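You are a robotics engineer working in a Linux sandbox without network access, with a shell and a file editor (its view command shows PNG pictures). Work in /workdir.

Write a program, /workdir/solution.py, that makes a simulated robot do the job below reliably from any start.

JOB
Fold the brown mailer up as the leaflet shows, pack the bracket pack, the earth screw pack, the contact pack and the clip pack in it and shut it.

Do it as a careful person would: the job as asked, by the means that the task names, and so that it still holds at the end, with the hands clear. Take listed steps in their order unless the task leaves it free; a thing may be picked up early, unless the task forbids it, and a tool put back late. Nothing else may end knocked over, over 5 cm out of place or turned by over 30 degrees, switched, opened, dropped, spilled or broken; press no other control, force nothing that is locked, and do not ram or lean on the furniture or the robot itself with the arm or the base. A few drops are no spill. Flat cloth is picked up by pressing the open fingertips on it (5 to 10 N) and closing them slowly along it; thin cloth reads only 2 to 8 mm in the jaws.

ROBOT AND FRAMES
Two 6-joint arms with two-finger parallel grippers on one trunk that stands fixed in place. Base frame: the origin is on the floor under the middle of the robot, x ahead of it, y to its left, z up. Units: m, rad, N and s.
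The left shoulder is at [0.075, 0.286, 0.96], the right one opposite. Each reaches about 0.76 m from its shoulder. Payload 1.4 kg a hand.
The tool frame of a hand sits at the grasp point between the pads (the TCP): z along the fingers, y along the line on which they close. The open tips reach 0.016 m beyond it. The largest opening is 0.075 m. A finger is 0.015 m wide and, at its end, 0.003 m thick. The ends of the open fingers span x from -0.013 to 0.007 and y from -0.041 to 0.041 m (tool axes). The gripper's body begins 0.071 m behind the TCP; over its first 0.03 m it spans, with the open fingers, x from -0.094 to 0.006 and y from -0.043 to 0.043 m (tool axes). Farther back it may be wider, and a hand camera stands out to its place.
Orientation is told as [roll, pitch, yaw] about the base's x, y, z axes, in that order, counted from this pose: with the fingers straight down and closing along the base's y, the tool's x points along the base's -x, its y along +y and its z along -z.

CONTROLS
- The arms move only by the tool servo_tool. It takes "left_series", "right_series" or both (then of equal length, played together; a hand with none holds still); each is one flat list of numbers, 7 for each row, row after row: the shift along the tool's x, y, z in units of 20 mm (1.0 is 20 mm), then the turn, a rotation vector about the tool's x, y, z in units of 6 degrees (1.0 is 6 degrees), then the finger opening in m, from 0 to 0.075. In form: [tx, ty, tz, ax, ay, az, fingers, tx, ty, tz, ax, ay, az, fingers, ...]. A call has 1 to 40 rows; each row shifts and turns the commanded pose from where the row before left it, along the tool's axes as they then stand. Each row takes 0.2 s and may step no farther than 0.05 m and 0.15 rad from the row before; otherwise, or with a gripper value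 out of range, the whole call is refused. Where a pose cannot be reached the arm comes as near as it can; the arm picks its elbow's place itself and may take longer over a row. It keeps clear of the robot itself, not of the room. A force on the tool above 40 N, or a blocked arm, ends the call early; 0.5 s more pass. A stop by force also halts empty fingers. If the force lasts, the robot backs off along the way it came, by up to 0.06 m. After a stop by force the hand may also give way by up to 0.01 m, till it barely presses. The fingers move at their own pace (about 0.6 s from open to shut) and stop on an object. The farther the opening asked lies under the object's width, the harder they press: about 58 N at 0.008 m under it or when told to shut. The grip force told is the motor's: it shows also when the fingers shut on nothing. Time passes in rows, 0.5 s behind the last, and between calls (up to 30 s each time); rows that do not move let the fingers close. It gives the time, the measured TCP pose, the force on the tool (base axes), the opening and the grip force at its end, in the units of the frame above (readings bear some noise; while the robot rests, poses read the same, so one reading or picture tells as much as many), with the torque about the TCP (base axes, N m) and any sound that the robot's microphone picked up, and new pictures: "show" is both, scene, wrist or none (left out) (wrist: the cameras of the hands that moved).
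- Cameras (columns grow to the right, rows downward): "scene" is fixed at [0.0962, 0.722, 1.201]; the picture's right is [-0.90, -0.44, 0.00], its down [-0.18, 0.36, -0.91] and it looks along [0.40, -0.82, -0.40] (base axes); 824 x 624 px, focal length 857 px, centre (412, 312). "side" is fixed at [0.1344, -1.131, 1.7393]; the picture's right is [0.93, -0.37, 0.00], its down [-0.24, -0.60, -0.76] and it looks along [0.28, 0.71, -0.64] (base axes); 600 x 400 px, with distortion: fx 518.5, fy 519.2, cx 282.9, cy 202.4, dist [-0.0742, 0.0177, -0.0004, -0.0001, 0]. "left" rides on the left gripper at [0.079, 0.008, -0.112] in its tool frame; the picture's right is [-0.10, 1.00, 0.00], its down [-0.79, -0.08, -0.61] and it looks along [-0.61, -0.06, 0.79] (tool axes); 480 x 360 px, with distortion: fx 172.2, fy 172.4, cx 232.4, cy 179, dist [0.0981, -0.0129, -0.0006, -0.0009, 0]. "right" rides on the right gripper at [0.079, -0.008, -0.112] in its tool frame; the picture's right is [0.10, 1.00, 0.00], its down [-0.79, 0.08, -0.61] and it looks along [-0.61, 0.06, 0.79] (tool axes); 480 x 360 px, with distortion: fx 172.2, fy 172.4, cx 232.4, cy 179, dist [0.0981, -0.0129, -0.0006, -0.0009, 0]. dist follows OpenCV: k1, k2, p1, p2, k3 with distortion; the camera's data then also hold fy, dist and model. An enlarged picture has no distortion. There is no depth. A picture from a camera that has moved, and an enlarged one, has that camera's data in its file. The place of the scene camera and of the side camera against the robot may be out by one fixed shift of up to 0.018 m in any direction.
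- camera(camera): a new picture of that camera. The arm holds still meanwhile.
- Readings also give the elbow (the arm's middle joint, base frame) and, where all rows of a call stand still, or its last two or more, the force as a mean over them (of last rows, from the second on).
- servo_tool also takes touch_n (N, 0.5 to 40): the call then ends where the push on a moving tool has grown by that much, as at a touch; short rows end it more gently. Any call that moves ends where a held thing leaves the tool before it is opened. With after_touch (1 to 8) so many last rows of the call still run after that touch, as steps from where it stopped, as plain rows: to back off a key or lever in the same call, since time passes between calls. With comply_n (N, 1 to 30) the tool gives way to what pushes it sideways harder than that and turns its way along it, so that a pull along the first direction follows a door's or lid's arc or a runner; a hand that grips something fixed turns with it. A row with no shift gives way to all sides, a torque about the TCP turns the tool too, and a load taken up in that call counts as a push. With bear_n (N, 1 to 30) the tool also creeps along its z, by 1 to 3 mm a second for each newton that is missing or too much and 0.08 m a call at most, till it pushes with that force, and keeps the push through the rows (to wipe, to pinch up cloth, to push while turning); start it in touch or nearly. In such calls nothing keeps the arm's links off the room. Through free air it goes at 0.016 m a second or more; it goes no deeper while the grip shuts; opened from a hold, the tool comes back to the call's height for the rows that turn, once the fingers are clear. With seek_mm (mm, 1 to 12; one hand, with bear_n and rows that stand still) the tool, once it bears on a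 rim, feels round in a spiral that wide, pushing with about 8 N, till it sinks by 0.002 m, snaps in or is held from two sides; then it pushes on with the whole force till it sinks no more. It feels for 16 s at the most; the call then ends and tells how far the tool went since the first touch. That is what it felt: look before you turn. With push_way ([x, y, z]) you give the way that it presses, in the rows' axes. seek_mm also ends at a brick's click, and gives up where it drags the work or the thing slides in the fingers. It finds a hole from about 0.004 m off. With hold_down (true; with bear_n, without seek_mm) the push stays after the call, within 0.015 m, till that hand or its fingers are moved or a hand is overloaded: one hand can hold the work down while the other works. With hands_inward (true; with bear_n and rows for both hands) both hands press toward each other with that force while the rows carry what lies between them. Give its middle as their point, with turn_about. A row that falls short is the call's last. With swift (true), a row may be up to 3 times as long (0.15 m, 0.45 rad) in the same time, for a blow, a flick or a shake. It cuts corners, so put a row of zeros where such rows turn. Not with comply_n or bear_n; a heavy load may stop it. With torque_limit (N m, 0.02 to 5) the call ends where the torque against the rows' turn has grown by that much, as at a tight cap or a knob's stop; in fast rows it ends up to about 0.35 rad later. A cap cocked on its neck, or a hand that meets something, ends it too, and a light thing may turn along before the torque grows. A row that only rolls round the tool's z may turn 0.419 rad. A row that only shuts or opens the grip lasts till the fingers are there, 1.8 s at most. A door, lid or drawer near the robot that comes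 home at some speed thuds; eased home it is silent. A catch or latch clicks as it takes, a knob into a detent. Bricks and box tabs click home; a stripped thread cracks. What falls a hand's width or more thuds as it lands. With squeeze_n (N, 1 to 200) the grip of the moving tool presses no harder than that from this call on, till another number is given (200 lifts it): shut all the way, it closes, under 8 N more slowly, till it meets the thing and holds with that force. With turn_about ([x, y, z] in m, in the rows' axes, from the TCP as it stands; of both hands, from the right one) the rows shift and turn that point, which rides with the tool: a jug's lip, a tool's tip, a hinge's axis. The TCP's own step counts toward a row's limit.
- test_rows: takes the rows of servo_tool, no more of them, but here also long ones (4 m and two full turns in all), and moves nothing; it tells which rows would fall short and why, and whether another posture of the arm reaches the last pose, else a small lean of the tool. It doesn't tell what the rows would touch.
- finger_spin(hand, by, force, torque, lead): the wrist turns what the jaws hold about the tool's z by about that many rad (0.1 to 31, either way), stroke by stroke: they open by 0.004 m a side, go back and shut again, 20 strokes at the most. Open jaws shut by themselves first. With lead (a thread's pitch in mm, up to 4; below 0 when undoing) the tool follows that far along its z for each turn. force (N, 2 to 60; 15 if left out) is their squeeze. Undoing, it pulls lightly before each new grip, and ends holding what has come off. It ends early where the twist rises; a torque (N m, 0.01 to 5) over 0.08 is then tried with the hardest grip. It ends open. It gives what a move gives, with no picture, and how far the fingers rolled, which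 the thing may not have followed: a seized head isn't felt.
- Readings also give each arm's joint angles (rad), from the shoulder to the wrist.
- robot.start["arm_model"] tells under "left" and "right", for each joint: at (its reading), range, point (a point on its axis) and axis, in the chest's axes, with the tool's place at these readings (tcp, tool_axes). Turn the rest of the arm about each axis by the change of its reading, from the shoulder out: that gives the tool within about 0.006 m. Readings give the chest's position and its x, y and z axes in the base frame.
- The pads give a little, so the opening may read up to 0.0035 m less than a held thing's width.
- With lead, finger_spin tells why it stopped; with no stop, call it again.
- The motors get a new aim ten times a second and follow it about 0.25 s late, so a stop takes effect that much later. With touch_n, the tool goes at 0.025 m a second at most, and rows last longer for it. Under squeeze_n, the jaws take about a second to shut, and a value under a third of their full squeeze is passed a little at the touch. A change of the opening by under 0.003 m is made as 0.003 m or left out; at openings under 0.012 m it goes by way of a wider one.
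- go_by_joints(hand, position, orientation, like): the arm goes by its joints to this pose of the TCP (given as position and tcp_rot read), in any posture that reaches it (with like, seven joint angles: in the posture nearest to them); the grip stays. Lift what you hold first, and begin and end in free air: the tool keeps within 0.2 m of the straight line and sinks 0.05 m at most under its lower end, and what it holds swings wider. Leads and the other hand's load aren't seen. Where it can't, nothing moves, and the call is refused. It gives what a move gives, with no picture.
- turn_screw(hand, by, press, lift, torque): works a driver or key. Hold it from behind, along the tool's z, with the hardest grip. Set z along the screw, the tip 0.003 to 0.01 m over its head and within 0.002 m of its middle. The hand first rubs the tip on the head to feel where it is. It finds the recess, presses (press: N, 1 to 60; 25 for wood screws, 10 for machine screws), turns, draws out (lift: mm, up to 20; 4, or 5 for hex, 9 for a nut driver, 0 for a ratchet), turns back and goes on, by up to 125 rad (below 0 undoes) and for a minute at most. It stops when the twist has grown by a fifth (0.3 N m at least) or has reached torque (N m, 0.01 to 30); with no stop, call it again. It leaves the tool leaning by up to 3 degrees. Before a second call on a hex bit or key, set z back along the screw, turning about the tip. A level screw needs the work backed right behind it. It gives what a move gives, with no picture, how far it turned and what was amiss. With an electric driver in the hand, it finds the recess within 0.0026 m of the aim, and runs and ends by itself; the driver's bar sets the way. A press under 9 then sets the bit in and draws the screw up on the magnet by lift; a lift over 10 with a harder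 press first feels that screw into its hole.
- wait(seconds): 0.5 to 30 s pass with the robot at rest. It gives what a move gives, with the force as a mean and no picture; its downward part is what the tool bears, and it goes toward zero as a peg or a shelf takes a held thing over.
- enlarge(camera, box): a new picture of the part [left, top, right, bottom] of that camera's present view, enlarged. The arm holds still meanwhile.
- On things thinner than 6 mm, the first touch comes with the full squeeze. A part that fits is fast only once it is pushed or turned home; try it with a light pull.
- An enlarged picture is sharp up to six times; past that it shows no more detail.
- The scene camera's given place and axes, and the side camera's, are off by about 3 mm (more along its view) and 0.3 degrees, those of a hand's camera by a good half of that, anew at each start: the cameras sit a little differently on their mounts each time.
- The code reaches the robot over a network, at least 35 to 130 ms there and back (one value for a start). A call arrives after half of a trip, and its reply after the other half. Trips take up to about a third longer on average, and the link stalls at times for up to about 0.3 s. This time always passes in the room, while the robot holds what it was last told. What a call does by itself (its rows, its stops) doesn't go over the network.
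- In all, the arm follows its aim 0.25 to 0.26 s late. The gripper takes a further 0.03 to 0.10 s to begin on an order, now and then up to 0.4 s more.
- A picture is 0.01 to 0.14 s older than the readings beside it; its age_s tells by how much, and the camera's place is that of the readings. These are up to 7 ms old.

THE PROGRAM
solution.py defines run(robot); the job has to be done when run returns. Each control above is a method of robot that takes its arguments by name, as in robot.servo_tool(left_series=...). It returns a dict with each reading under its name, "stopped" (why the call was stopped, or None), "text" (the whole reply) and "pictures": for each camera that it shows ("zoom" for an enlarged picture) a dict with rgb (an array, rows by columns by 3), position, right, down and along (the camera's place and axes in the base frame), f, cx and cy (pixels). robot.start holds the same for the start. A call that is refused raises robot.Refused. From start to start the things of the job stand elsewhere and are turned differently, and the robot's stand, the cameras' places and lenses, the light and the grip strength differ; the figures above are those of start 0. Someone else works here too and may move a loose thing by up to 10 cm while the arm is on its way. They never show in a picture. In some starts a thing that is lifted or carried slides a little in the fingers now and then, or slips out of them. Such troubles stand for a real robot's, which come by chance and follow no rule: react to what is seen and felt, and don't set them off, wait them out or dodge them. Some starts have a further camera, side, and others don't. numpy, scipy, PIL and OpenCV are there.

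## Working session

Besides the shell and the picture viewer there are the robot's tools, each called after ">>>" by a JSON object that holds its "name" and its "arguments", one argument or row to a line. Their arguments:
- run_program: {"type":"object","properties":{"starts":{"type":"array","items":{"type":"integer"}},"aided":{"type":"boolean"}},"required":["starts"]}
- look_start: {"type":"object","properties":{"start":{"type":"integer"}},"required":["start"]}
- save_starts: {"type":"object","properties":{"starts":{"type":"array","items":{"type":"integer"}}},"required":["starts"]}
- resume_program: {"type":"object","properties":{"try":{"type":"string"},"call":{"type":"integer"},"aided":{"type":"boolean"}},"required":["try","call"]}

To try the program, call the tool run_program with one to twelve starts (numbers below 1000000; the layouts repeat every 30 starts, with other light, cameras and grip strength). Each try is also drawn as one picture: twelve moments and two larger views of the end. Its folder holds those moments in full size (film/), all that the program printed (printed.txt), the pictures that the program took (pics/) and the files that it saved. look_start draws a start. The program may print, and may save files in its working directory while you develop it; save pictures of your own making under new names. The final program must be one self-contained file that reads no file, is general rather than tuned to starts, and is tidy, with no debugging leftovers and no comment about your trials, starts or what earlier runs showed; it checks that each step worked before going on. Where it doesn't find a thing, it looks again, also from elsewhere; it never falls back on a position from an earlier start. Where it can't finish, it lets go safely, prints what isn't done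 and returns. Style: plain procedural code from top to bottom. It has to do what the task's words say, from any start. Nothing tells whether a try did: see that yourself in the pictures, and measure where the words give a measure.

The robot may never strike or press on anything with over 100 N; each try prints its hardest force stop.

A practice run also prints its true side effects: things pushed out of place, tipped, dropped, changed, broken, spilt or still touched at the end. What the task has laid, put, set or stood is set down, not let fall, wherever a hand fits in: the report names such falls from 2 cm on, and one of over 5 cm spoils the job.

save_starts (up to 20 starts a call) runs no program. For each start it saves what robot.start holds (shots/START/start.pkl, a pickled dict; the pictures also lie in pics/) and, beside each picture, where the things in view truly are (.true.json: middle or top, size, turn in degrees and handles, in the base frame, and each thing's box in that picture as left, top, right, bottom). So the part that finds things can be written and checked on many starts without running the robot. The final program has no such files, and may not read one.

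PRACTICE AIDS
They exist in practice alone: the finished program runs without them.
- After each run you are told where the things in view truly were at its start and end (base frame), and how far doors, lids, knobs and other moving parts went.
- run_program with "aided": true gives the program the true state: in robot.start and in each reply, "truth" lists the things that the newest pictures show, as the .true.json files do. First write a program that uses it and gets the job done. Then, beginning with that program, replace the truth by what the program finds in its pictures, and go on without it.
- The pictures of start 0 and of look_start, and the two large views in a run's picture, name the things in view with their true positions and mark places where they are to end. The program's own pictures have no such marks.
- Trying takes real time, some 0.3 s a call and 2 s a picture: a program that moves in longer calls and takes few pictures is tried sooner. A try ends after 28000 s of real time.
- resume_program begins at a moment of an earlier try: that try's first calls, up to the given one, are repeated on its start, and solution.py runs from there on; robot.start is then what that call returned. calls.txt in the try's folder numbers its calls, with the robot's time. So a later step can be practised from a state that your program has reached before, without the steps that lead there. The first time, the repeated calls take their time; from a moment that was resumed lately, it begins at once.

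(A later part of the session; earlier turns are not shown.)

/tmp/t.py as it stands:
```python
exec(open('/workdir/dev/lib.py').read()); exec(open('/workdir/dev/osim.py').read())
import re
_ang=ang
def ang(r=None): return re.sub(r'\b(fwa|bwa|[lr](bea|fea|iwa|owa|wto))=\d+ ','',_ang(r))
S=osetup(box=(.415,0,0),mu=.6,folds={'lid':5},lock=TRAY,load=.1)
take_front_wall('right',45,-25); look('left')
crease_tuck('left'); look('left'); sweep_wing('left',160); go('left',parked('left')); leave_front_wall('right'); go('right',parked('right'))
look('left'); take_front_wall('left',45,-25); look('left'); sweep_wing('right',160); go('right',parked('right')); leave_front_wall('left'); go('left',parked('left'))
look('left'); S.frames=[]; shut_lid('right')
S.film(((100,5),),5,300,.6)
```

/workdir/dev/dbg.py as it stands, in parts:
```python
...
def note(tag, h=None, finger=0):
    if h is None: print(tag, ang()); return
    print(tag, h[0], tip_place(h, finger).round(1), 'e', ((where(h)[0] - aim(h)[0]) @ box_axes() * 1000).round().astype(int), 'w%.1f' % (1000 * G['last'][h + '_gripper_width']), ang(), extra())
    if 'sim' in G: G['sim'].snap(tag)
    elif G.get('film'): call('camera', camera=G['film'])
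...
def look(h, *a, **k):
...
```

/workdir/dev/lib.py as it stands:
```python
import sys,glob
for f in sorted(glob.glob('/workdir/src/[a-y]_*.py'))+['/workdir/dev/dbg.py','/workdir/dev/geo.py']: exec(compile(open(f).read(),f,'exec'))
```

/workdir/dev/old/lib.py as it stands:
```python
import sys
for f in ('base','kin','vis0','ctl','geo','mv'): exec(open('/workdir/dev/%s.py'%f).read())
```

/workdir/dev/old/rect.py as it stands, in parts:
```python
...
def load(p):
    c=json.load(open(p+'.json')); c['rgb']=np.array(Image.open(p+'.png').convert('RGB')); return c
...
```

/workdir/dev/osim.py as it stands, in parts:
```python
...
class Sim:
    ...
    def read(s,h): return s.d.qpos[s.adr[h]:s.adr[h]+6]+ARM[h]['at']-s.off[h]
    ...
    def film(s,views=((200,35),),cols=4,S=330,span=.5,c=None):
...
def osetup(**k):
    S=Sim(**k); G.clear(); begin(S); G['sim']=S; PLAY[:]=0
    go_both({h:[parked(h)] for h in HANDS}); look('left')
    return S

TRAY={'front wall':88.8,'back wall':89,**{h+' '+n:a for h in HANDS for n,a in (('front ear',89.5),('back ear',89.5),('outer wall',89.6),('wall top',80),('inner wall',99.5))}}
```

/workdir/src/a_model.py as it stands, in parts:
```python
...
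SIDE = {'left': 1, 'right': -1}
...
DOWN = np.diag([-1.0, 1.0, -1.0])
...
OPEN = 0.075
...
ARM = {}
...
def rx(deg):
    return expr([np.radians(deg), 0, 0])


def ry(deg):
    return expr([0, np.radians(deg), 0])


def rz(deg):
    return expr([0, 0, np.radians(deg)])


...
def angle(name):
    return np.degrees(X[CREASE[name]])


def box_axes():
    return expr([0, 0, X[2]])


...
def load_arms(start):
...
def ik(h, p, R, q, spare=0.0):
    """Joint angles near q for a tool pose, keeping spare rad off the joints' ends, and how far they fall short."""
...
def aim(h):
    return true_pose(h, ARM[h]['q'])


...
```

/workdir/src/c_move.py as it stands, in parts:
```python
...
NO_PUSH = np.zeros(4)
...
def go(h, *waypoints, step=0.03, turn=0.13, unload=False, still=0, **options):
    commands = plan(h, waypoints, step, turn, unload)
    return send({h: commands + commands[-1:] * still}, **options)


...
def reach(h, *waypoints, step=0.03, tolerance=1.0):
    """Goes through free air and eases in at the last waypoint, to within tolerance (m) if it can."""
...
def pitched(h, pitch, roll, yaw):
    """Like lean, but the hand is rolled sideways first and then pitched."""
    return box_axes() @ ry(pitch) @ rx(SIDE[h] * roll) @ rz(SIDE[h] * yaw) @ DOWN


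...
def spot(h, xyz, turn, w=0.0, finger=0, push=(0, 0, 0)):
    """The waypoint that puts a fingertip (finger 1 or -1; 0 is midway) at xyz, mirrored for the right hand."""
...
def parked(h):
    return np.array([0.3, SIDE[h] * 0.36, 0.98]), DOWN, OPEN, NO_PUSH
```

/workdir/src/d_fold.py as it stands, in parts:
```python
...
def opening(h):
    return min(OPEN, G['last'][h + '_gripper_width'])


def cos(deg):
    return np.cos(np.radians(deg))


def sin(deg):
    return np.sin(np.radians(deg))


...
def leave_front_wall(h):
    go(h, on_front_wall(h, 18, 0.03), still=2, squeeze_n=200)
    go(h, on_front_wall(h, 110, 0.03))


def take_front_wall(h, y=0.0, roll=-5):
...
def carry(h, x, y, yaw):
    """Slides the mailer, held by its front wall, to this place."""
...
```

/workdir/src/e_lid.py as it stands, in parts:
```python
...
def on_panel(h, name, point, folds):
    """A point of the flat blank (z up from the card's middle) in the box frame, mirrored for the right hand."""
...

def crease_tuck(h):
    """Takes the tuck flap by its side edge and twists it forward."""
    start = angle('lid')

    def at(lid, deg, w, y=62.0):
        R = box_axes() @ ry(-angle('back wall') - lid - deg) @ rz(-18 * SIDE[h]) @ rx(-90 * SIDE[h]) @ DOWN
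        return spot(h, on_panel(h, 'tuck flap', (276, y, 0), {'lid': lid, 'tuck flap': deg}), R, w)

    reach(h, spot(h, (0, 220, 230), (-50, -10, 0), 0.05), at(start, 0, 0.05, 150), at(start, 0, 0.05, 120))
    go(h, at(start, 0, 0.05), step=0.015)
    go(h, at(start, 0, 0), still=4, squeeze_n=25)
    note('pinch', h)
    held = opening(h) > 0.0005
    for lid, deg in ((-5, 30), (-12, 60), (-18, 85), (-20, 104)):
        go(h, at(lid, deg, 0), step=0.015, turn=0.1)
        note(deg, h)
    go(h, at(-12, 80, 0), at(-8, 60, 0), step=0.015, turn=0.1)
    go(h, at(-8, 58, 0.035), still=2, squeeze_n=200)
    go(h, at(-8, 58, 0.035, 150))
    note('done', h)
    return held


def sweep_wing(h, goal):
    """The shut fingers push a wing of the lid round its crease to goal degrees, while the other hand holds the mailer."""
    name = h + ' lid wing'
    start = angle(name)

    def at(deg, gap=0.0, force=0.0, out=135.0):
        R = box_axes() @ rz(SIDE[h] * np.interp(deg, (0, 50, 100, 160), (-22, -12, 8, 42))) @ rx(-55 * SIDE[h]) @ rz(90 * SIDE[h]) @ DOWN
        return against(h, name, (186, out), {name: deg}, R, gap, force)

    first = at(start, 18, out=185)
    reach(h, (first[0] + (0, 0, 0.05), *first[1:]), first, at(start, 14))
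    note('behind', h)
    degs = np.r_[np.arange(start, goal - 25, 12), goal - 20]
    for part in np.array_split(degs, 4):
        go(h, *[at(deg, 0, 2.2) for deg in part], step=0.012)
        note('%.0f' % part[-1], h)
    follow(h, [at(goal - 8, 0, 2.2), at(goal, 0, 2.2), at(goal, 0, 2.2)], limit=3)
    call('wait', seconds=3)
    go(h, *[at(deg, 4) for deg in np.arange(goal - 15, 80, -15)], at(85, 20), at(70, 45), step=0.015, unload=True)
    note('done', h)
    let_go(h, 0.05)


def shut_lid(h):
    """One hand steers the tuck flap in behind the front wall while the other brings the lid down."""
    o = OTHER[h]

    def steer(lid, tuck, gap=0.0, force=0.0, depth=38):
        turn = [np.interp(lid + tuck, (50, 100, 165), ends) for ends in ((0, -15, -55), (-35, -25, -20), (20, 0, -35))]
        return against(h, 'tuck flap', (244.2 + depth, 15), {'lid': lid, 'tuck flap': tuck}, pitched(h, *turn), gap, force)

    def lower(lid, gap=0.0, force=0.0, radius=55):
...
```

```bash
cd /workdir; python - <<'E'
s=open('src/e_lid.py').read()
s=s.replace("R = box_axes() @ rz(SIDE[h] * np.interp(deg, (0, 50, 100, 160), (-22, -12, 8, 42))) @ rx(-55 * SIDE[h]) @ rz(90 * SIDE[h]) @ DOWN",
"swing, spin = np.interp(deg, (0, 95, 160), (-14, -8, 26)), np.interp(deg, (95, 160), (15, 40))\n        R = box_axes() @ rz(SIDE[h] * swing) @ rx(-54 * SIDE[h]) @ rz(SIDE[h] * spin) @ DOWN")
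s=s.replace("""    go(h, at(-8, 58, 0.035, 150))
""","""    go(h, at(-8, 58, 0.035, 150), at(0, 10, 0.035, 190), spot(h, (0, 220, 230), (-50, -10, 0), 0.035))
""")
s=s.replace("for lid, deg in ((-5, 30), (-12, 60), (-18, 85), (-20, 104)):","for lid, deg in ((-5, 30), (-12, 60), (-18, 85), (-22, 110)):")
open('src/e_lid.py','w').write(s)
E
sed -i "s/,45,-25)/,55,-35)/g" /tmp/t.py; python /tmp/t.py | cut -c1-210
```

```text
grip r [-62.7  53.2  21.9] e [-1  2  0] w2.6 li=5 | 414 1 0 a1 t0  :: 
pinch l [ 52.5  62.1 219.5] e [0 0 0] w2.6 li=5 | 414 3 0 a1 t0  :: l.f+1.0>tf:14 l.f+1.1>tf:13 l.f-1.0>tf:18 l.f-1.1>tf:12
30 l [ 53.4  60.1 217.5] e [-8 -2  1] w2.6 li=3 tfl=20 | 418 2 1 a0 t0  :: l.f+1.0>tf:20 l.f+1.1>tf:14 l.f-1.0>tf:23 l.f-1.1>tf:14
60 l [ 58.7  58.7 208.4] e [-7 -3  2] w2.6 li=-3 tfl=51 | 420 1 1 a-0 t0  :: l.f+1.0>tf:20 l.f+1.1>tf:12 l.f-1.0>tf:24 l.f-1.1>tf:15
85 l [ 65.8  57.9 196.4] e [-6 -4  3] w2.6 li=-8 tfl=77 | 422 1 1 a-0 t0  :: l.f+1.0>tf:13 l.f+1.1>tf:13 l.f-1.0>tf:14 l.f-1.1>tf:12
110 l [ 71.   57.4 181.8] e [-6 -5  4] w2.6 li=-10 tfl=102 | 424 0 1 a-1 t0  TIGHT l4:0.08 :: l.f+1.0>tf:14 l.f+1.1>tf:14 l.f-1.0>tf:16 l.f-1.1>tf:15
done l [  0.  219.9 232.8] e [0 0 1] w35.0 li=-3 tfl=56 | 418 2 0 a1 t0  TIGHT l6:0.11 :: l.f+1.0>tf:38 l.f+1.1>tf:19 l.f-1.0>tf:39 l.f-1.1>tf:18 r.f-1.1>riw:2
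behind l [ 88.2 134.4 123.7] e [0 0 0] w0.0 li=-3 tfl=56 | 417 2 0 a1 t0  SHORT 45 TIGHT l3:0.56 l4:0.07 :: r.f-1.1>riw:2
36 l [ 48.7 131.5 128.5] e [1 1 1] w0.0 llwi=12 li=4 tfl=50 | 415 3 1 a2 t1  SHORT 3 TIGHT l4:0.07 :: l.f+1.0>llw:2 r.f-1.1>riw:4 r.l3.2>tf:1
72 l [ 32.1 114.4 128.3] e [3 4 0] w0.0 llwi=52 li=4 tfl=48 | 415 3 2 a2 t1  :: l.f+1.0>llw:3 l.f-1.0>llw:4 r.f-1.1>riw:4 r.l3.2>tf:1
108 l [ 33.1  88.4 126.6] e [ 7  6 -2] w0.0 llwi=101 li=4 tfl=48 | 417 -0 1 a0 t0  :: l.f-1.0>llw:4 r.f-1.1>riw:1 r.l3.2>tf:1
140 l [ 47.   70.8 127.7] e [10  8  0] w0.0 llwi=130 tfl=48 | 420 -4 0 a-2 t0  :: l.f-1.0>llw:4 r.f-1.1>riw:1
follow l [ 52.9  64.4 127.8] e [9 8 0] w0.0 llwi=137 li=-3 tfl=48 | 421 -4 0 a-2 t0  :: l.f-1.0>llw:4
follow l [ 50.   55.3 126.2] e [ 1  2 -1] w0.0 llwi=142 li=-4 tfl=48 | 421 -4 0 a-2 t0  :: l.f-1.0>llw:4
follow l [ 49.6  54.3 126.2] e [ 1  1 -1] w0.0 llwi=142 li=-4 tfl=48 | 422 -5 0 a-2 t0  :: l.f-1.0>llw:3
done l [ 44.7 153.9 127.6] e [0 0 0] w0.0 llwi=80 li=-2 tfl=48 | 419 -2 0 a0 t0  :: l.f-1.0>llw:3
grip l [-61.8  54.   21.7] e [ 0 -1  0] w2.7 llwi=80 li=-2 tfl=48 | 417 -3 0 a0 t0  SHORT 4 TIGHT l4:0.07 :: l.f+1.1>liw:2 r.f-1.2>riw:0
behind r [ 86.2 134.5 124.2] e [0 0 0] w0.0 llwi=80 li=-2 tfl=48 | 418 -3 0 a0 t0  SHORT 46 TIGHT r3:0.57 r4:0.07 :: l.f+1.1>liw:3
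36 r [ 47.  131.7 128.8] e [ 1 -1  2] w0.0 llwi=80 li=5 rlwi=13 tfl=47 | 414 -5 1 a-2 t0  SHORT 4 TIGHT r4:0.07 :: l.f+1.1>liw:7 l.l3.2>tf:1 r.f-1.0>rlw:3
72 r [ 30.5 113.7 127.9] e [ 4 -4  0] w0.0 llwi=80 li=5 rlwi=57 tfl=46 | 414 -5 1 a-1 t0  :: l.f+1.1>liw:7 l.l3.2>tf:1 r.f+1.0>rlw:4 r.f-1.0>rlw:3
108 r [ 32.   88.5 126.8] e [ 8 -6 -1] w0.0 llwi=80 li=5 rlwi=102 tfl=46 | 418 -2 1 a0 t0  :: l.f+1.1>liw:3 l.l3.2>tf:1 r.f+1.0>rlw:5
140 r [ 43.1  67.2 128.1] e [ 8 -5  1] w0.0 llwi=80 rlwi=128 tfl=46 | 424 3 0 a2 t0  :: l.f+1.1>liw:3 r.f+1.0>rlw:4
follow r [ 50.1  61.3 129.8] e [ 8 -5  3] w0.0 llwi=80 li=-2 rlwi=134 tfl=46 | 426 4 0 a2 t0  :: r.f+1.0>rlw:3
follow r [ 49.   54.8 127.5] e [ 2 -1  1] w0.0 llwi=80 li=-2 rlwi=139 tfl=46 | 426 4 0 a2 t0  :: r.f+1.0>rlw:3
follow r [ 48.7  53.6 127.7] e [2 0 1] w0.0 llwi=80 li=-2 rlwi=139 tfl=46 | 427 4 0 a2 t0  :: r.f+1.0>rlw:2
done r [ 42.7 153.9 127. ] e [0 0 0] w0.0 llwi=80 rlwi=78 tfl=46 | 425 2 0 a1 t0  :: r.f+1.0>rlw:2
above r [ 52.5  15.5 224. ] e [ 0 -1  0] w0.0 llwi=80 rlwi=78 tfl=46 | 423 1 0 a1 t0  SHORT 38 TIGHT l4:0.07 r3:0.35 r4:0.07 :: l.f+1.1>liw:1
-0.6289401233736912 r [ 40.6  15.7 213.9] e [-3 -1 -2] w0.0 llwi=80 rlwi=78 tfl=46 | 423 1 0 a1 t0  :: r.f-1.0>tf:0
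8 r [  7.4  14.5 195.1] e [-4  0  0] w0.0 llwi=80 li=12 rlwi=78 tfl=59 | 423 1 0 a1 t0  :: r.f-1.0>tf:2
18 r [-10.7  13.6 175.2] e [-1  1  2] w0.0 llwi=80 li=20 rlwi=78 tfl=79 | 423 1 0 a1 t0  :: r.f-1.0>tf:3
30 r [-13.4  12.2 163.6] e [14  3 13] w0.0 llwi=80 li=21 rlwi=78 tfl=96 | 423 1 0 a1 t0  :: r.f-1.0>tf:4
42 r [-32.7  18.1 132.7] e [ 9 -3  5] w0.0 llwi=80 li=6 rlwi=78 tfl=62 | 423 1 0 a1 t0  :: r.f-1.0>tf:4
ready l [ 38.3  21.5 117.6] e [0 1 0] w0.0 llwi=80 li=7 rlwi=78 tfl=60 | 400 0 0 a5 t0  SHORT 48 TIGHT l3:0.35 l4:0.07 :: l.f+1.0>lid:2
42 r [-33.1  22.6 129.6] e [ 7 -7  3] w0.0 llwi=80 li=6 rlwi=78 tfl=60 | 391 -0 0 a7 t0  TIGHT l3:0.54 l4:0.09 :: l.f+1.0>lid:3 r.f-1.1>tf:1
42 l [ 30.5  21.6 106.8] e [ 0  1 -3] w0.0 llwi=80 li=6 rlwi=78 tfl=60 | 391 -0 0 a7 t0  :: 
45 r [-28.6  21.7 120.7] e [10 -6  3] w0.0 llwi=80 li=6 rlwi=78 tfl=59 | 381 -1 0 a10 t0  TIGHT l4:0.14 :: l.f+1.0>lid:5 r.f-1.1>tf:2 r.f-1.2>tf:1
45 l [20.8 23.  94.9] e [ -7   3 -12] w0.0 llwi=80 li=6 rlwi=78 tfl=59 | 381 -1 0 a10 t0  :: 
54 r [-28.9  18.3 110.9] e [13 -3 11] w0.0 llwi=80 li=6 rlwi=78 tfl=59 | 372 -2 0 a12 t0  :: l.f+1.0>lid:3 r.f-1.2>tf:1
54 l [11.3 25.7 81.8] e [-10   5 -19] w0.0 llwi=80 li=6 rlwi=78 tfl=59 | 372 -2 0 a12 t0  :: 
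63 r [-30.9  16.  100.9] e [16 -1 15] w0.0 llwi=80 li=6 rlwi=78 tfl=59 | 367 -2 0 a13 t0  :: l.f+1.0>lid:2 r.f-1.2>tf:1
63 l [ 7.1 27.6 71.8] e [ -8   7 -21] w0.0 llwi=80 li=6 rlwi=78 tfl=59 | 367 -2 0 a13 t0  :: 
72 r [-35.1  14.8  94.3] e [17  1 17] w0.0 llwi=80 li=6 rlwi=78 tfl=59 | 364 -2 0 a14 t0  TIGHT r3:0.59 :: l.f+1.0>lid:2 l.f-1.0>lid:1 r.f-1.2>tf:0
72 l [ 3.7 29.3 63.1] e [ -8   8 -22] w0.0 llwi=80 li=6 rlwi=78 tfl=59 | 364 -2 0 a14 t0  :: 
away r [-114.7   14.8  103.6] e [0 0 0] w0.0 llwi=80 li=6 rlwi=78 tfl=59 | 363 -3 0 a14 t0  TIGHT r3:0.49 :: l.f-1.0>bw:1 l.f-1.0>lid:1 WARN {'r.l5.4/slab': 11}
down l [-27.7  37.2  40.8] e [ -5  16 -28] w0.0 llwi=80 li=6 rlwi=78 tfl=59 | 338 -7 0 a20 t0  :: l.f-1.0>bw:3 WARN {'r.l5.4/slab': 2}
press l [-29.5  44.   35.1] e [ -7  22 -33] w0.0 llwi=80 li=6 rlwi=78 tfl=59 | 337 -7 0 a20 t0  :: l.f-1.0>bw:1 WARN {'r.l5.4/slab': 1}
free l [-17.7  43.1 125. ] e [1 0 0] w0.0 llwi=80 li=6 rlwi=78 tfl=59 | 336 -8 0 a20 t0  :: l.f-1.0>bw:1 WARN {'r.l5.4/slab': 1}
```

```bash
cd /workdir; cat > /tmp/q.py <<'E'
exec(open('/workdir/dev/lib.py').read())
S0=pickle.load(open('/workdir/shots/20/start.pkl','rb')); load_arms(S0); h='left'
for a in ARM.values(): a['way']=np.zeros(6)
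print(ARM[h]['range'].T)
for p in ((.50,.15,.87),(.46,.06,.87)):
 for spin in (90,-90):
  for roll in (-45,-60,-75):
    o=[]
    for az in (-10,0,10,20,30):
        q=ik(h,np.array(p),rx(-30)@DOWN,ARM[h]['at'])[0]
        for s in np.linspace(0,1,8): q,e=ik(h,np.array(p),rz(az*s)@rx(-30+(roll+30)*s)@rz(spin*s)@DOWN,q)
        o.append('%5.2f %5.2f %5.2f%s'%(*q[3:],'!' if e>1e-3 else ' '))
    print(p[0],spin,roll,' | '.join(o))
E
python /tmp/q.py
```

```text
[[-2.5831 -1.5359  0.0349 -1.5359  0.0349 -2.0595]
 [ 3.0194  2.0595  3.0543  1.5359  3.1067  2.0595]]
0.5 90 -45  1.18  0.80  1.34  |  0.88  0.79  1.57  |  0.59  0.80  1.83  |  0.34  0.85  2.06! |  0.34  0.87  2.06!
0.5 90 -60  1.30  0.56  1.18  |  0.85  0.52  1.50  |  0.38  0.54  1.85  |  0.12  0.60  2.06! |  0.12  0.64  2.06!
0.5 90 -75  1.54  0.33  0.94! |  0.89  0.27  1.38  |  0.00  0.29  2.03  | -0.04  0.36  2.06! | -0.05  0.43  2.06!
0.5 -90 -45  1.18  0.79 -1.62  |  0.91  0.80 -1.37  |  0.67  0.84 -1.12  |  0.45  0.91 -0.90  |  0.28  1.01 -0.69 
0.5 -90 -60  1.29  0.53 -1.79  |  0.85  0.53 -1.44  |  0.44  0.57 -1.11  |  0.11  0.67 -0.82  | -0.14  0.80 -0.59 
0.5 -90 -75  1.54  0.31 -2.06! |  0.87  0.26 -1.56  |  0.07  0.32 -0.95  | -0.43  0.45 -0.58  | -0.72  0.63 -0.38 
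0.46 90 -45  0.82  0.79  1.63  |  0.53  0.81  1.88  |  0.34  0.85  2.06! |  0.35  0.87  2.06! |  0.34  0.89  2.06!
0.46 90 -60  0.75  0.52  1.57  |  0.29  0.55  1.92  |  0.12  0.61  2.06! |  0.12  0.65  2.06! |  0.11  0.70  2.06!
0.46 90 -75  0.70  0.26  1.53  | -0.03  0.31  2.06! | -0.03  0.38  2.06! | -0.04  0.44  2.06! | -0.07  0.51  2.06!
0.46 -90 -45  0.86  0.80 -1.32  |  0.62  0.85 -1.07  |  0.42  0.93 -0.85  |  0.25  1.03 -0.65  |  0.13  1.15 -0.46 
0.46 -90 -60  0.76  0.53 -1.37  |  0.36  0.59 -1.04  |  0.05  0.70 -0.76  | -0.18  0.84 -0.55  | -0.34  1.00 -0.38 
0.46 -90 -75  0.68  0.26 -1.42  | -0.07  0.34 -0.85  | -0.51  0.49 -0.53  | -0.76  0.67 -0.34  | -0.91  0.88 -0.22 
```

```bash
cd /workdir; python - <<'E'
s=open('src/e_lid.py').read()
old=s[s.index("def sweep_wing(h, goal):"):s.index("def shut_lid(h):")]
new='''def fold_wing(h, goal):
    """The front finger swings a wing round its crease; then the jaws pinch it towards the lid, to goal degrees."""
    name = h + ' lid wing'
    start = angle(name)
    R = box_axes() @ ry(90 - angle('back wall') - angle('lid')) @ rx(-75 * SIDE[h]) @ rz(-90 * SIDE[h]) @ DOWN

    def at(deg, gap=0.0, force=0.0, w=OPEN, radius=41.0):
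        point, below = (on_panel(h, name, (186, 92.2 + radius, z), {name: deg}) for z in (-1.5, -2.5))
        normal = below - point
        return spot(h, point + (gap + np.interp(deg, (20, 70), (4, 1.5))) * normal, R, w, -1, -force * normal)

    def pinched(deg):
        return at(deg, w=(3 + 41 * sin(deg)) / 1000)

    side = box_axes()[:, 1] * SIDE[h]
    first = at(start, 12)
    reach(h, spot(h, (40, 230, 180), (-45, -10, -60), OPEN), (first[0] + 0.045 * side, *first[1:]), first)
    note('behind', h, -1)
    for part in np.array_split(np.r_[np.arange(start, 125, 12), 132], 4):
        go(h, *[at(deg, 0, 2.5) for deg in part], step=0.012)
        note('%.0f' % part[-1], h, -1)
    go(h, *[at(deg, 0, 2.5, w) for deg, w in ((135, 0.062), (138, 0.05), (141, 0.038))], squeeze_n=15)
    note('closing', h, -1)
    go(h, pinched(147), pinched(goal), still=12)
    note('pinch', h, -1)
    go(h, pinched(145), at(132, w=0.05), *[at(deg, 3) for deg in (120, 105, 90)], squeeze_n=200)
    go(h, (aim(h)[0] + 0.07 * side, R, OPEN, NO_PUSH))
    note('done', h, -1)
    go(h, spot(h, (40, 230, 180), (-45, -10, -60), OPEN))


'''
s=s.replace(old,new)
open('src/e_lid.py','w').write(s)
E
cat > /tmp/t.py <<'E'
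exec(open('/workdir/dev/lib.py').read()); exec(open('/workdir/dev/osim.py').read())
import re
_ang=ang
def ang(r=None): return re.sub(r'\b(fwa|bwa|[lr](bea|fea|iwa|owa|wto))=\d+ ','',_ang(r))
S=osetup(box=(.415,0,0),mu=.6,folds={'lid':5},lock=TRAY,load=.1)
take_front_wall('right',45,-25); carry('right',.405,-.015,20); look('left')
fold_wing('left',160); go('left',parked('left')); carry('right',.405,.015,-10); leave_front_wall('right'); go('right',parked('right'))
look('left'); take_front_wall('left',45,-25); carry('left',.405,.015,-20); look('left'); crease_tuck('right'); look('left'); fold_wing('right',160); go('right',parked('right')); carry('left',.415,0,0); leave_front_wall('left'); go('left',parked('left'))
look('left'); S.frames=[]; shut_lid('right')
S.film(((100,5),),5,300,.6)
E
python /tmp/t.py | cut -c1-210
```

```text
grip r [-62.   43.2  21.2] e [0 2 0] w2.6 li=5 | 414 1 0 a1 t0  :: 
behind l [ 75.8 133.2 131. ] e [0 0 0] w75.0 li=5 | 403 -17 1 a20 t0  :: 
24 l [ 40.6 131.7 127.6] e [-6 -1 -2] w74.9 llwi=9 li=7 | 399 -19 0 a21 t0  :: l.f-1.0>llw:2 l.f-1.1>llw:0
60 l [ 34.7 115.9 129.6] e [9 1 4] w74.8 llwi=12 li=10 | 396 -20 0 a21 t0  TIGHT l3:0.58 :: l.f-1.0>llw:4 l.f-1.1>llw:2 r.l3.2>tf:1
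96 l [ 37.4  90.4 133.4] e [19  1  9] w74.8 llwi=13 li=10 tfl=-2 | 396 -22 0 a22 t0  TIGHT l3:0.57 :: l.f-1.0>llw:5 l.f-1.0>lid:2 l.f-1.1>llw:3 r.l3.2>tf:1
132 l [ 45.8  67.2 135.5] e [19  2 10] w74.9 llwi=21 li=10 tfl=-2 | 399 -26 0 a21 t0  :: l.f-1.0>llw:1 l.f-1.0>lid:5 l.f-1.1>llw:10 l.f-1.1>lid:2 l.f-1.2>llw:20 r.l3.2>tf:1
closing l [ 50.6  62.1 135.8] e [19  1  9] w37.9 llwi=19 li=10 tfl=-2 | 399 -26 0 a21 t0  :: l.f-1.1>lid:0 l.f-1.2>llw:3 r.l3.2>tf:0
pinch l [ 51.9  56.7 132.5] e [10  2  4] w16.9 llwi=19 li=10 | 400 -26 0 a21 t0  :: l.f-1.2>llw:3 l.l5.0>llw:4 r.l3.2>tf:0
done l [ 17.6 168.  127. ] e [0 0 0] w75.0 llwi=7 li=4 tfl=-3 | 395 -19 1 a22 t0  TIGHT l3:0.51 :: l.f-1.0>llw:3 l.f-1.0>lid:3 l.f-1.1>llw:0 l.f-1.1>lid:4 l.f-1.2>llw:3 l.l5.0>llw:4 r.l3.2>tf:2
grip l [-61.6  44.   21.1] e [ 0 -1  0] w2.7 llwi=7 li=4 tfl=-3 | 402 12 0 a-10 t0  TIGHT l3:0.52 :: 
pinch r [ 56.3  61.4 219.5] e [1 1 0] w2.6 llwi=7 li=3 | 403 17 1 a-20 t0  :: r.f+1.0>tf:24 r.f+1.1>tf:14 r.f-1.0>tf:18 r.f-1.1>tf:23
30 r [ 54.8  60.1 217. ] e [-7  2  0] w2.6 llwi=7 li=3 tfl=22 | 406 16 1 a-19 t1  :: r.f+1.0>tf:19 r.f+1.1>tf:15 r.f-1.0>tf:22 r.f-1.1>tf:14
60 r [ 59.3  59.  208. ] e [-6  3  1] w2.6 llwi=7 li=-3 tfl=52 | 409 16 2 a-19 t1  TIGHT r3:0.50 :: r.f+1.0>tf:19 r.f+1.1>tf:14 r.f-1.0>tf:20 r.f-1.1>tf:15
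85 r [ 65.6  58.6 195.8] e [-6  3  2] w2.6 llwi=7 li=-8 tfl=78 | 410 16 2 a-19 t1  TIGHT r3:0.41 :: r.f+1.0>tf:19 r.f+1.1>tf:12 r.f-1.0>tf:14 r.f-1.1>tf:15
110 r [ 70.7  56.2 185.1] e [-7  5  6] w2.8 llwi=7 li=-10 tfl=99 | 413 15 3 a-19 t1  SHORT 8 TIGHT r3:0.40 r4:0.07 :: r.f+1.0>tf:17 r.f+1.1>tf:14 r.f-1.0>tf:28 r.f-1.1>tf:13
done r [  0.  220.  231.7] e [0 0 0] w35.0 llwi=7 li=-3 tfl=54 | 406 16 1 a-20 t1  TIGHT r3:0.28 r4:0.12 :: r.f+1.0>tf:28 r.f+1.1>tf:28 r.f-1.0>tf:29 r.f-1.1>tf:38
behind r [ 81.7 134.3 126. ] e [-3 -1 -3] w75.0 llwi=7 li=-3 tfl=54 | 406 16 1 a-20 t1  :: 
24 r [ 52.6 131.8 129.7] e [-3  0 -2] w74.9 llwi=7 li=-2 rlwi=10 tfl=46 | 400 17 1 a-21 t0  :: l.l3.2>tf:1 r.f+1.0>rlw:3 r.f+1.1>rlw:1
60 r [ 43.8 116.7 132. ] e [ 9 -2  1] w74.8 llwi=7 rlwi=21 tfl=37 | 398 21 1 a-22 t0  :: l.l3.2>tf:2 r.f+1.0>rlw:4 r.f+1.1>rlw:1
96 r [ 49.3  92.1 134.8] e [22 -4  4] w74.7 llwi=7 rlwi=15 tfl=27 | 398 24 0 a-22 t0  :: l.l3.2>tf:3 r.f+1.0>rlw:6 r.f+1.1>rlw:2
132 r [ 57.4  68.5 136.8] e [21 -4  7] w74.8 llwi=7 li=2 rlwi=20 tfl=25 | 401 26 0 a-21 t0  :: l.l3.2>tf:2 r.f+1.0>lid:5 r.f+1.0>rlw:4 r.f+1.1>lid:3 r.f+1.1>rlw:3 r.f+1.2>rlw:3
closing r [ 60.1  63.4 137.2] e [20 -2  6] w37.9 llwi=7 li=2 rlwi=22 tfl=26 | 403 25 0 a-21 t0  :: l.l3.2>tf:1 r.f+1.1>lid:1 r.f+1.2>rlw:2
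pinch r [ 61.4  56.8 131.3] e [10 -2  0] w16.8 llwi=7 li=2 rlwi=22 tfl=26 | 402 24 0 a-21 t0  :: l.l3.2>tf:1 r.f+1.1>lid:3 r.f+1.2>rlw:6 r.l5.0>rlw:12
done r [ 27.9 167.8 133.5] e [1 0 1] w75.0 llwi=7 li=2 rlwi=8 tfl=24 | 396 15 1 a-22 t0  :: l.l3.2>tf:2 r.f+1.0>lid:5 r.f+1.0>rlw:7 r.f+1.1>lid:5 r.f+1.1>rlw:0 r.f+1.2>rlw:3
above r [ 61.   15.  226.9] e [0 0 0] w0.0 llwi=7 li=2 rlwi=8 tfl=24 | 412 1 0 a-0 t0  SHORT 37 TIGHT l4:0.07 r3:0.35 r4:0.07 :: 
2.4134062070168705 r [ 45.5  15.3 220.1] e [-4  0 -2] w0.0 llwi=7 li=3 rlwi=8 tfl=27 | 412 1 0 a-0 t0  :: r.f-1.0>tf:0
8 r [  8.2  15.3 195. ] e [-3  0  0] w0.0 llwi=7 li=14 rlwi=8 tfl=54 | 411 1 0 a-0 t0  :: r.f-1.0>tf:2
18 r [-11.9  14.2 175.1] e [-2  1  2] w0.0 llwi=7 li=23 rlwi=8 tfl=74 | 411 1 0 a-0 t0  :: r.f-1.0>tf:4
30 r [-25.   13.1 155.8] e [3 2 5] w0.0 llwi=4 li=31 rlwi=4 tfl=89 | 412 1 0 a-0 t0  :: r.f-1.0>tf:5
42 r [-31.1  11.6 138.8] e [10  3 11] w0.0 llwi=-3 li=40 rlwi=-3 tfl=93 | 420 3 0 a0 t0  :: r.f-1.0>tf:5
ready l [ 38.8  20.6 117. ] e [-1  1  0] w0.0 llwi=-3 li=39 rlwi=-3 tfl=92 | 420 3 0 a0 t0  SHORT 49 TIGHT l3:0.35 l4:0.07 :: r.f-1.0>tf:4
42 r [-34.3  12.5 135.2] e [6 2 9] w0.0 llwi=-4 li=42 rlwi=-4 tfl=92 | 420 2 0 a1 t0  TIGHT l4:0.12 :: l.f+1.0>lid:3 r.f-1.0>tf:4
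42 l [ 31.4  20.7 115. ] e [1 1 5] w0.0 llwi=-4 li=42 rlwi=-4 tfl=92 | 420 2 0 a1 t0  :: 
45 r [-36.9  17.9 116.7] e [ 2 -3  0] w0.0 llwi=-11 li=51 rlwi=-11 tfl=94 | 425 0 0 a5 t0  :: l.f+1.0>lid:6 r.f-1.0>tf:5
45 l [ 25.7  19.5 108.5] e [-2 -1  1] w0.0 llwi=-11 li=51 rlwi=-11 tfl=94 | 425 0 0 a5 t0  :: 
54 r [-40.2  20.   99.2] e [ 2 -5  0] w0.0 llwi=-16 li=59 rlwi=-16 tfl=93 | 427 2 0 a8 t0  :: l.f+1.0>lid:6 r.f-1.0>tf:4
54 l [ 19.1  20.  101.1] e [-2  0  0] w0.0 llwi=-16 li=59 rlwi=-16 tfl=93 | 427 2 0 a8 t0  :: 
63 r [-42.9  21.1  86.2] e [ 4 -6  1] w0.0 llwi=-21 li=66 rlwi=-21 tfl=92 | 427 2 0 a10 t0  TIGHT r3:0.59 :: l.f+1.0>lid:6 r.f-1.0>tf:4
63 l [13.9 20.1 95. ] e [-2  0  1] w0.0 llwi=-21 li=66 rlwi=-21 tfl=92 | 427 2 0 a10 t0  :: 
72 r [-46.   20.9  79.9] e [ 6 -5  3] w0.0 llwi=-26 li=74 rlwi=-26 tfl=77 | 427 3 0 a11 t0  TIGHT r3:0.57 :: l.f+1.0>lid:7 r.f-1.0>tf:3
72 l [ 8.5 19.8 86. ] e [-3  0  0] w0.0 llwi=-26 li=74 rlwi=-26 tfl=77 | 427 3 0 a11 t0  :: 
away r [-114.8   14.9  103.5] e [0 0 0] w0.0 llwi=-28 li=77 rlwi=-28 tfl=54 | 422 4 0 a12 t0  TIGHT r3:0.49 :: l.f+1.0>lid:5 r.f-1.0>tf:3 WARN {'r.l5.4/slab': -3}
down l [-23.   21.7  71. ] e [-1  2  2] w0.0 llwi=-33 li=87 rlwi=-33 tfl=42 | 397 5 0 a14 t0  :: l.f+1.0>lid:12 WARN {'r.l5.4/slab': -12}
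press l [-34.9  21.4  70.1] e [-12   1   1] w0.0 llwi=-33 li=87 rlwi=-33 tfl=38 | 385 5 0 a15 t0  :: l.f+1.0>lid:15 WARN {'r.l5.4/slab': -12}
free l [-17.6  43.  125.1] e [1 0 0] w0.0 llwi=-25 li=67 rlwi=-25 tfl=40 | 383 4 0 a15 t0  :: l.f+1.0>lid:14 r.f+1.0>tf:1 WARN {'r.l5.4/slab': -12}
```

```bash
cd /workdir; python - <<'E'
s=open('src/e_lid.py').read()
s=s.replace('''def crease_tuck(h):''','''def on_side_wall(h, z, w, down=0):
    return spot(h, (-26, 100.2, z), pitched(h, -35, 0, 0), w, 0, (0, 0, -down))


def take_side_wall(h):
    reach(h, on_side_wall(h, 130, 0.035), on_side_wall(h, 80, 0.035))
    reach(h, on_side_wall(h, 32, 0.035), step=0.015, tolerance=0.002)
    go(h, on_side_wall(h, 32, 0), still=4, squeeze_n=50)
    note('grip', h)
    return 0.005 < opening(h) < 0.014


def leave_side_wall(h):
    go(h, on_side_wall(h, 32, 0))
    go(h, on_side_wall(h, 32, 0.03), still=2, squeeze_n=200)
    go(h, on_side_wall(h, 120, 0.03))


def crease_tuck(h):''')
s=s.replace('''        point, below = (on_panel(h, name, (186, 92.2 + radius, z), {name: deg}) for z in (-1.5, -2.5))
''','''        folds = {name: deg, 'lid': angle('lid') + 2.5 * force * cos(deg)}
        point, below = (on_panel(h, name, (179, 92.2 + radius, z), folds) for z in (-1.5, -2.5))
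''')
s=s.replace("(gap + np.interp(deg, (20, 70), (4, 1.5))) * normal","(gap - 1.2 * force + np.interp(deg, (20, 70), (4, 1.5))) * normal").replace("radius=41.0","radius=43.0").replace("3 + 41 * sin(deg)","3 + 43 * sin(deg)")
open('src/e_lid.py','w').write(s)
E
cat > /tmp/t.py <<'E'
exec(open('/workdir/dev/lib.py').read()); exec(open('/workdir/dev/osim.py').read())
import re
_ang=ang
def ang(r=None): return re.sub(r'\b(fwa|bwa|[lr](bea|fea|iwa|owa|wto))=\d+ ','',_ang(r))
S=osetup(box=(.415,0,0),mu=.6,folds={'lid':5},lock=TRAY,load=.1)
take_side_wall('right'); go('right',on_side_wall('right',32,0,12)); look('left'); crease_tuck('left'); look('left')
fold_wing('left',160); go('left',parked('left')); leave_side_wall('right'); go('right',parked('right'))
look('left'); take_side_wall('left'); go('left',on_side_wall('left',32,0,12)); look('left'); fold_wing('right',160); go('right',parked('right')); leave_side_wall('left'); go('left',parked('left'))
look('left'); S.frames=[]; shut_lid('right')
S.film(((100,5),),5,300,.6)
E
python /tmp/t.py | cut -c1-210
```

```text
grip r [-26.1 100.2  34.2] e [0 0 0] w8.6 li=5 | 415 -0 0 a-0 t0  :: r.f+1.0>riw:25 r.f+1.1>riw:25 r.f-1.0>row:25 r.f-1.1>row:25
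pinch l [ 51.7  61.9 219.6] e [0 0 0] w2.7 li=5 | 414 -0 0 a-0 t0  :: l.f+1.0>tf:17 l.f+1.1>tf:9 l.f-1.0>tf:18 l.f-1.1>tf:12 r.f+1.0>riw:25 r.f+1.1>riw:25 r.f-1.0>row:25 r.f-1.1>row:25
30 l [ 51.3  58.7 212.9] e [-10  -3  -4] w2.6 li=3 tfl=19 | 416 1 0 a-1 t0  :: l.f+1.0>tf:60 l.f+1.1>tf:24 l.f-1.0>tf:32 l.f-1.1>tf:32 r.f+1.0>riw:27 r.f+1.1>riw:27 r.f-1.0>row:34 r.f-1.1>row:26
60 l [ 55.8  57.  205.8] e [-10  -5  -1] w2.6 li=-2 tfl=49 | 417 -0 0 a-2 t0  :: l.f+1.0>tf:21 l.f+1.1>tf:14 l.f-1.0>tf:17 l.f-1.1>tf:15 r.f+1.0>riw:28 r.f+1.1>riw:28 r.f-1.0>row:33 r.f-1.1>row:25
85 l [ 63.6  56.  195.1] e [-8 -6  1] w2.6 li=-7 tfl=76 | 418 -1 0 a-2 t0  :: l.f+1.0>tf:13 l.f+1.1>tf:13 l.f-1.0>tf:15 l.f-1.1>tf:15 r.f+1.0>riw:28 r.f+1.1>riw:28 r.f-1.0>row:33 r.f-1.1>row:25
110 l [ 68.9  54.9 181.9] e [-8 -7  4] w2.6 li=-10 tfl=101 | 419 -1 0 a-2 t0  TIGHT l4:0.09 :: l.f+1.0>tf:14 l.f+1.1>tf:14 l.f-1.0>tf:16 l.f-1.1>tf:14 r.f+1.0>riw:28 r.f+1.1>fw:3 r.f+1.1>riw:28 r.f-1.0>row:34 r
done l [  0.  219.9 232.8] e [0 0 1] w35.0 li=-3 tfl=54 | 415 -1 0 a-2 t0  TIGHT l6:0.08 :: l.f+1.0>tf:37 l.f+1.1>tf:17 l.f-1.0>tf:27 l.f-1.1>tf:29 r.f+1.0>riw:28 r.f+1.1>fw:5 r.f+1.1>riw:28 r.f-1.0>row:35 r.f-
behind l [ 83.9 135.2 121.7] e [0 0 0] w75.0 li=-3 tfl=54 | 414 -2 0 a-2 t0  SHORT 39 TIGHT l4:0.07 :: r.f+1.0>riw:28 r.f+1.1>fw:5 r.f+1.1>riw:28 r.f-1.0>row:25 r.f-1.1>row:25
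24 l [ 42.1 131.4 123.4] e [-4 -1  0] w74.9 llwi=8 li=6 tfl=54 | 410 -1 0 a0 t0  :: l.f-1.0>llw:2 l.f-1.1>llw:0 r.f+1.0>riw:35 r.f+1.1>fw:5 r.f+1.1>riw:26 r.f-1.0>row:27 r.f-1.1>row:27
60 l [ 31.8 114.3 126.5] e [5 0 4] w74.8 llwi=9 li=15 tfl=54 | 408 -1 0 a1 t0  :: l.f-1.0>llw:4 r.f+1.0>riw:35 r.f+1.1>fw:5 r.f+1.1>riw:25 r.f-1.0>row:27 r.f-1.1>row:27
96 l [ 33.6  86.7 131.4] e [ 9 -1  7] w74.9 llwi=6 li=16 tfl=54 | 407 -2 0 a1 t0  :: l.f-1.0>llw:4 l.f-1.0>lid:3 l.f-1.1>llw:1 r.f+1.0>riw:34 r.f+1.1>fw:5 r.f+1.1>riw:17 r.f-1.0>row:27 r.f-1.1>row:27
132 l [ 48.4  62.7 129.4] e [10 -1  5] w74.9 llwi=8 li=14 tfl=54 | 407 -3 0 a0 t0  :: l.f-1.0>llw:0 l.f-1.0>lid:2 l.f-1.1>llw:1 l.f-1.2>llw:3 r.f+1.0>riw:35 r.f+1.1>fw:6 r.f+1.1>riw:24 r.f-1.0>row:27 r.f-1.1>ro
closing l [ 56.8  59.4 128.5] e [12  1  4] w37.9 llwi=6 li=10 tfl=54 | 406 -3 0 a1 t0  :: l.f-1.2>llw:1 r.f+1.0>riw:35 r.f+1.1>fw:5 r.f+1.1>riw:24 r.f-1.0>row:27 r.f-1.1>row:27
pinch l [ 57.8  54.1 127.1] e [9 1 4] w17.7 llwi=8 li=11 tfl=54 | 404 -3 0 a1 t0  :: l.f-1.2>llw:1 l.l5.0>llw:2 r.f+1.0>riw:35 r.f+1.1>fw:6 r.f+1.1>riw:23 r.f-1.0>row:27 r.f-1.1>row:27
done l [ 23.8 168.  125.9] e [0 0 0] w75.0 llwi=4 li=5 tfl=54 | 403 -3 0 a1 t0  TIGHT l6:0.14 :: l.f-1.0>llw:2 l.f-1.0>lid:2 l.f-1.1>llw:1 l.f-1.1>lid:1 l.f-1.2>llw:2 l.l5.0>llw:1 r.f+1.0>riw:35 r.f+1.1>fw:6 r.
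grip l [-26.1 100.   34.1] e [0 0 0] w8.6 llwi=4 li=2 tfl=48 | 402 -7 0 a-2 t0  :: l.f+1.0>low:25 l.f+1.1>low:25 l.f-1.0>liw:25 l.f-1.1>liw:25 r.f+1.0>riw:39 r.f+1.1>fw:6 r.f+1.1>riw:28 r.f-1.0>row:29 r.f-1.1>r
behind r [ 79.5 135.3 123.2] e [0 0 0] w75.0 llwi=4 li=2 tfl=48 | 408 -4 0 a-2 t0  :: l.f+1.0>low:27 l.f+1.1>low:27 l.f-1.0>liw:36 l.f-1.1>liw:25
24 r [ 41.4 132.8 120.6] e [0 0 0] w74.8 llwi=4 li=10 rlwi=15 tfl=48 | 406 -4 0 a-3 t0  :: l.f+1.0>low:26 l.f+1.1>low:26 l.f-1.0>liw:36 l.f-1.1>liw:25 r.f+1.0>rlw:3
60 r [ 24.5 116.1 117.2] e [ 2 -2 -2] w74.9 llwi=4 li=9 rlwi=50 tfl=48 | 406 -3 0 a-2 t0  :: l.f+1.0>low:28 l.f+1.1>low:28 l.f-1.0>liw:36 l.f-1.1>liw:18 r.f+1.0>rlw:3
96 r [ 24.6  90.2 119.5] e [ 5 -3 -2] w75.0 llwi=4 li=6 rlwi=87 tfl=48 | 409 0 0 a-1 t0  :: l.f+1.0>low:28 l.f+1.1>low:28 l.f-1.0>liw:35 l.f-1.1>liw:18 r.f+1.0>rlw:3
132 r [ 41.4  66.2 123. ] e [ 7 -3  0] w75.0 llwi=4 rlwi=117 tfl=48 | 413 4 0 a2 t0  :: l.f+1.0>low:27 l.f+1.1>low:27 l.f-1.0>liw:34 l.f-1.1>fw:6 l.f-1.1>liw:27 r.f+1.0>rlw:4
closing r [ 49.5  63.3 123. ] e [ 9 -5 -1] w38.1 llwi=4 li=-5 rlwi=119 tfl=48 | 413 6 0 a2 t0  :: l.f+1.0>low:27 l.f+1.1>low:27 l.f-1.0>liw:32 l.f-1.1>liw:26 r.f+1.0>rlw:4 r.f-1.1>lid:2
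pinch r [ 55.4  61.3 118.9] e [11 -9 -3] w18.2 llwi=4 li=3 rlwi=140 tfl=48 | 413 8 0 a2 t0  :: l.f+1.0>low:26 l.f+1.1>low:26 l.f-1.0>liw:33 l.f-1.1>fw:6 l.f-1.1>liw:28 r.f+1.0>rlw:6 r.f-1.0>lid:7 r.f-1.1>lid:5
done r [ 19.1 168.  122.3] e [0 0 0] w75.0 llwi=4 li=2 rlwi=74 tfl=48 | 409 2 0 a0 t0  :: l.f+1.0>low:26 l.f+1.1>low:26 l.f-1.0>liw:36 l.f-1.1>liw:26 r.f+1.0>rlw:5 r.f-1.0>lid:1 r.f-1.1>lid:1
above r [ 44.6  14.9 223.1] e [0 0 0] w0.0 llwi=4 li=2 rlwi=74 tfl=48 | 407 -1 0 a-1 t0  SHORT 38 TIGHT l4:0.07 r3:0.56 r4:0.07 :: l.f+1.0>low:29 l.f+1.1>low:29 l.f-1.0>liw:30 l.f-1.1>fw:8 l.f-1.1>liw:30
1.6015345279381104 r [ 33.4  15.8 212. ] e [-3 -1 -2] w0.0 llwi=4 li=2 rlwi=74 tfl=49 | 407 -1 0 a-1 t0  :: r.f-1.0>tf:1
8 r [  6.7  14.3 195.3] e [-5  1  0] w0.0 llwi=4 li=12 rlwi=74 tfl=62 | 407 -1 0 a-1 t0  :: r.f-1.0>tf:2
18 r [ -9.3  13.3 175.7] e [1 2 2] w0.0 llwi=4 li=18 rlwi=75 tfl=82 | 407 -1 0 a-1 t0  :: r.f-1.0>tf:3
30 r [-15.4  12.  161.6] e [12  3 11] w0.0 llwi=4 li=21 rlwi=78 tfl=98 | 407 -1 0 a-1 t0  :: r.f-1.0>tf:4
42 r [-33.5  19.3 131.3] e [ 8 -4  4] w0.0 llwi=4 li=6 rlwi=76 tfl=61 | 407 -1 0 a-1 t0  :: r.f-1.0>tf:4
ready l [ 39.8  20.4 119.1] e [0 0 2] w0.0 llwi=4 li=7 rlwi=76 tfl=60 | 386 1 0 a3 t0  SHORT 47 TIGHT l3:0.35 l4:0.07 :: l.f+1.0>lid:2
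42 r [-33.5  22.7 129.3] e [ 7 -7  3] w0.0 llwi=4 li=7 rlwi=76 tfl=60 | 376 1 0 a6 t0  TIGHT l4:0.12 :: l.f+1.0>lid:3 r.f-1.1>tf:1
42 l [ 30.8  20.1 109.8] e [0 0 0] w0.0 llwi=4 li=7 rlwi=76 tfl=60 | 376 1 0 a6 t0  :: 
45 r [-28.9  21.9 120. ] e [ 9 -6  3] w0.0 llwi=4 li=7 rlwi=76 tfl=59 | 366 1 0 a8 t0  :: l.f+1.0>lid:3 r.f-1.1>tf:1 r.f-1.2>tf:2
45 l [21.  22.8 95.8] e [ -7   2 -12] w0.0 llwi=4 li=7 rlwi=76 tfl=59 | 366 1 0 a8 t0  :: 
54 r [-29.5  18.6 109.6] e [12 -3  9] w0.0 llwi=4 li=7 rlwi=76 tfl=59 | 356 0 0 a10 t0  :: l.f+1.0>lid:3 r.f-1.2>tf:1
54 l [11.5 25.6 82.7] e [ -9   5 -18] w0.0 llwi=4 li=7 rlwi=76 tfl=59 | 356 0 0 a10 t0  :: 
63 r [-31.8  16.1  99.4] e [15 -1 14] w0.0 llwi=4 li=6 rlwi=76 tfl=59 | 351 -0 0 a12 t0  TIGHT r3:0.58 :: l.f+1.0>lid:2 r.f-1.2>tf:1
63 l [ 7.3 27.5 72.6] e [ -8   7 -21] w0.0 llwi=4 li=6 rlwi=76 tfl=59 | 351 -0 0 a12 t0  :: 
72 r [-36.2  14.9  92.6] e [16  0 15] w0.0 llwi=4 li=6 rlwi=76 tfl=59 | 347 -1 0 a12 t0  TIGHT r3:0.56 :: l.f+1.0>lid:2 l.f-1.0>lid:1 r.f-1.2>tf:0
72 l [ 3.7 29.3 63.7] e [ -8   8 -22] w0.0 llwi=4 li=6 rlwi=76 tfl=59 | 347 -1 0 a12 t0  :: 
away r [-114.8   14.9  103.5] e [0 0 0] w0.0 llwi=4 li=6 rlwi=76 tfl=59 | 347 -1 0 a13 t0  TIGHT r3:0.49 :: l.f-1.0>bw:0 l.f-1.0>lid:1 WARN {'r.l5.4/slab': -8}
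down l [-25.   35.3  54.2] e [ -3  14 -14] w0.0 llwi=4 li=10 rlwi=76 tfl=59 | 322 -2 0 a15 t0  :: l.f-1.0>bw:4 l.f-1.0>lid:0 l.l5.3>llw:7 WARN {'r.l5.4/slab': -18}
press l [-29.5  40.4  51.3] e [ -7  19 -17] w0.0 llwi=4 li=10 rlwi=76 tfl=59 | 318 -1 0 a16 t0  :: l.f-1.0>bw:2 l.l5.3>llw:11 WARN {'r.l5.4/slab': -18}
free l [-17.7  43.1 124.8] e [1 0 0] w0.0 llwi=4 li=8 rlwi=76 tfl=59 | 318 -3 0 a15 t0  :: l.f-1.0>bw:2 l.l5.3>llw:10 l.l5.3>lid:1 WARN {'r.l5.4/slab': -18}
```

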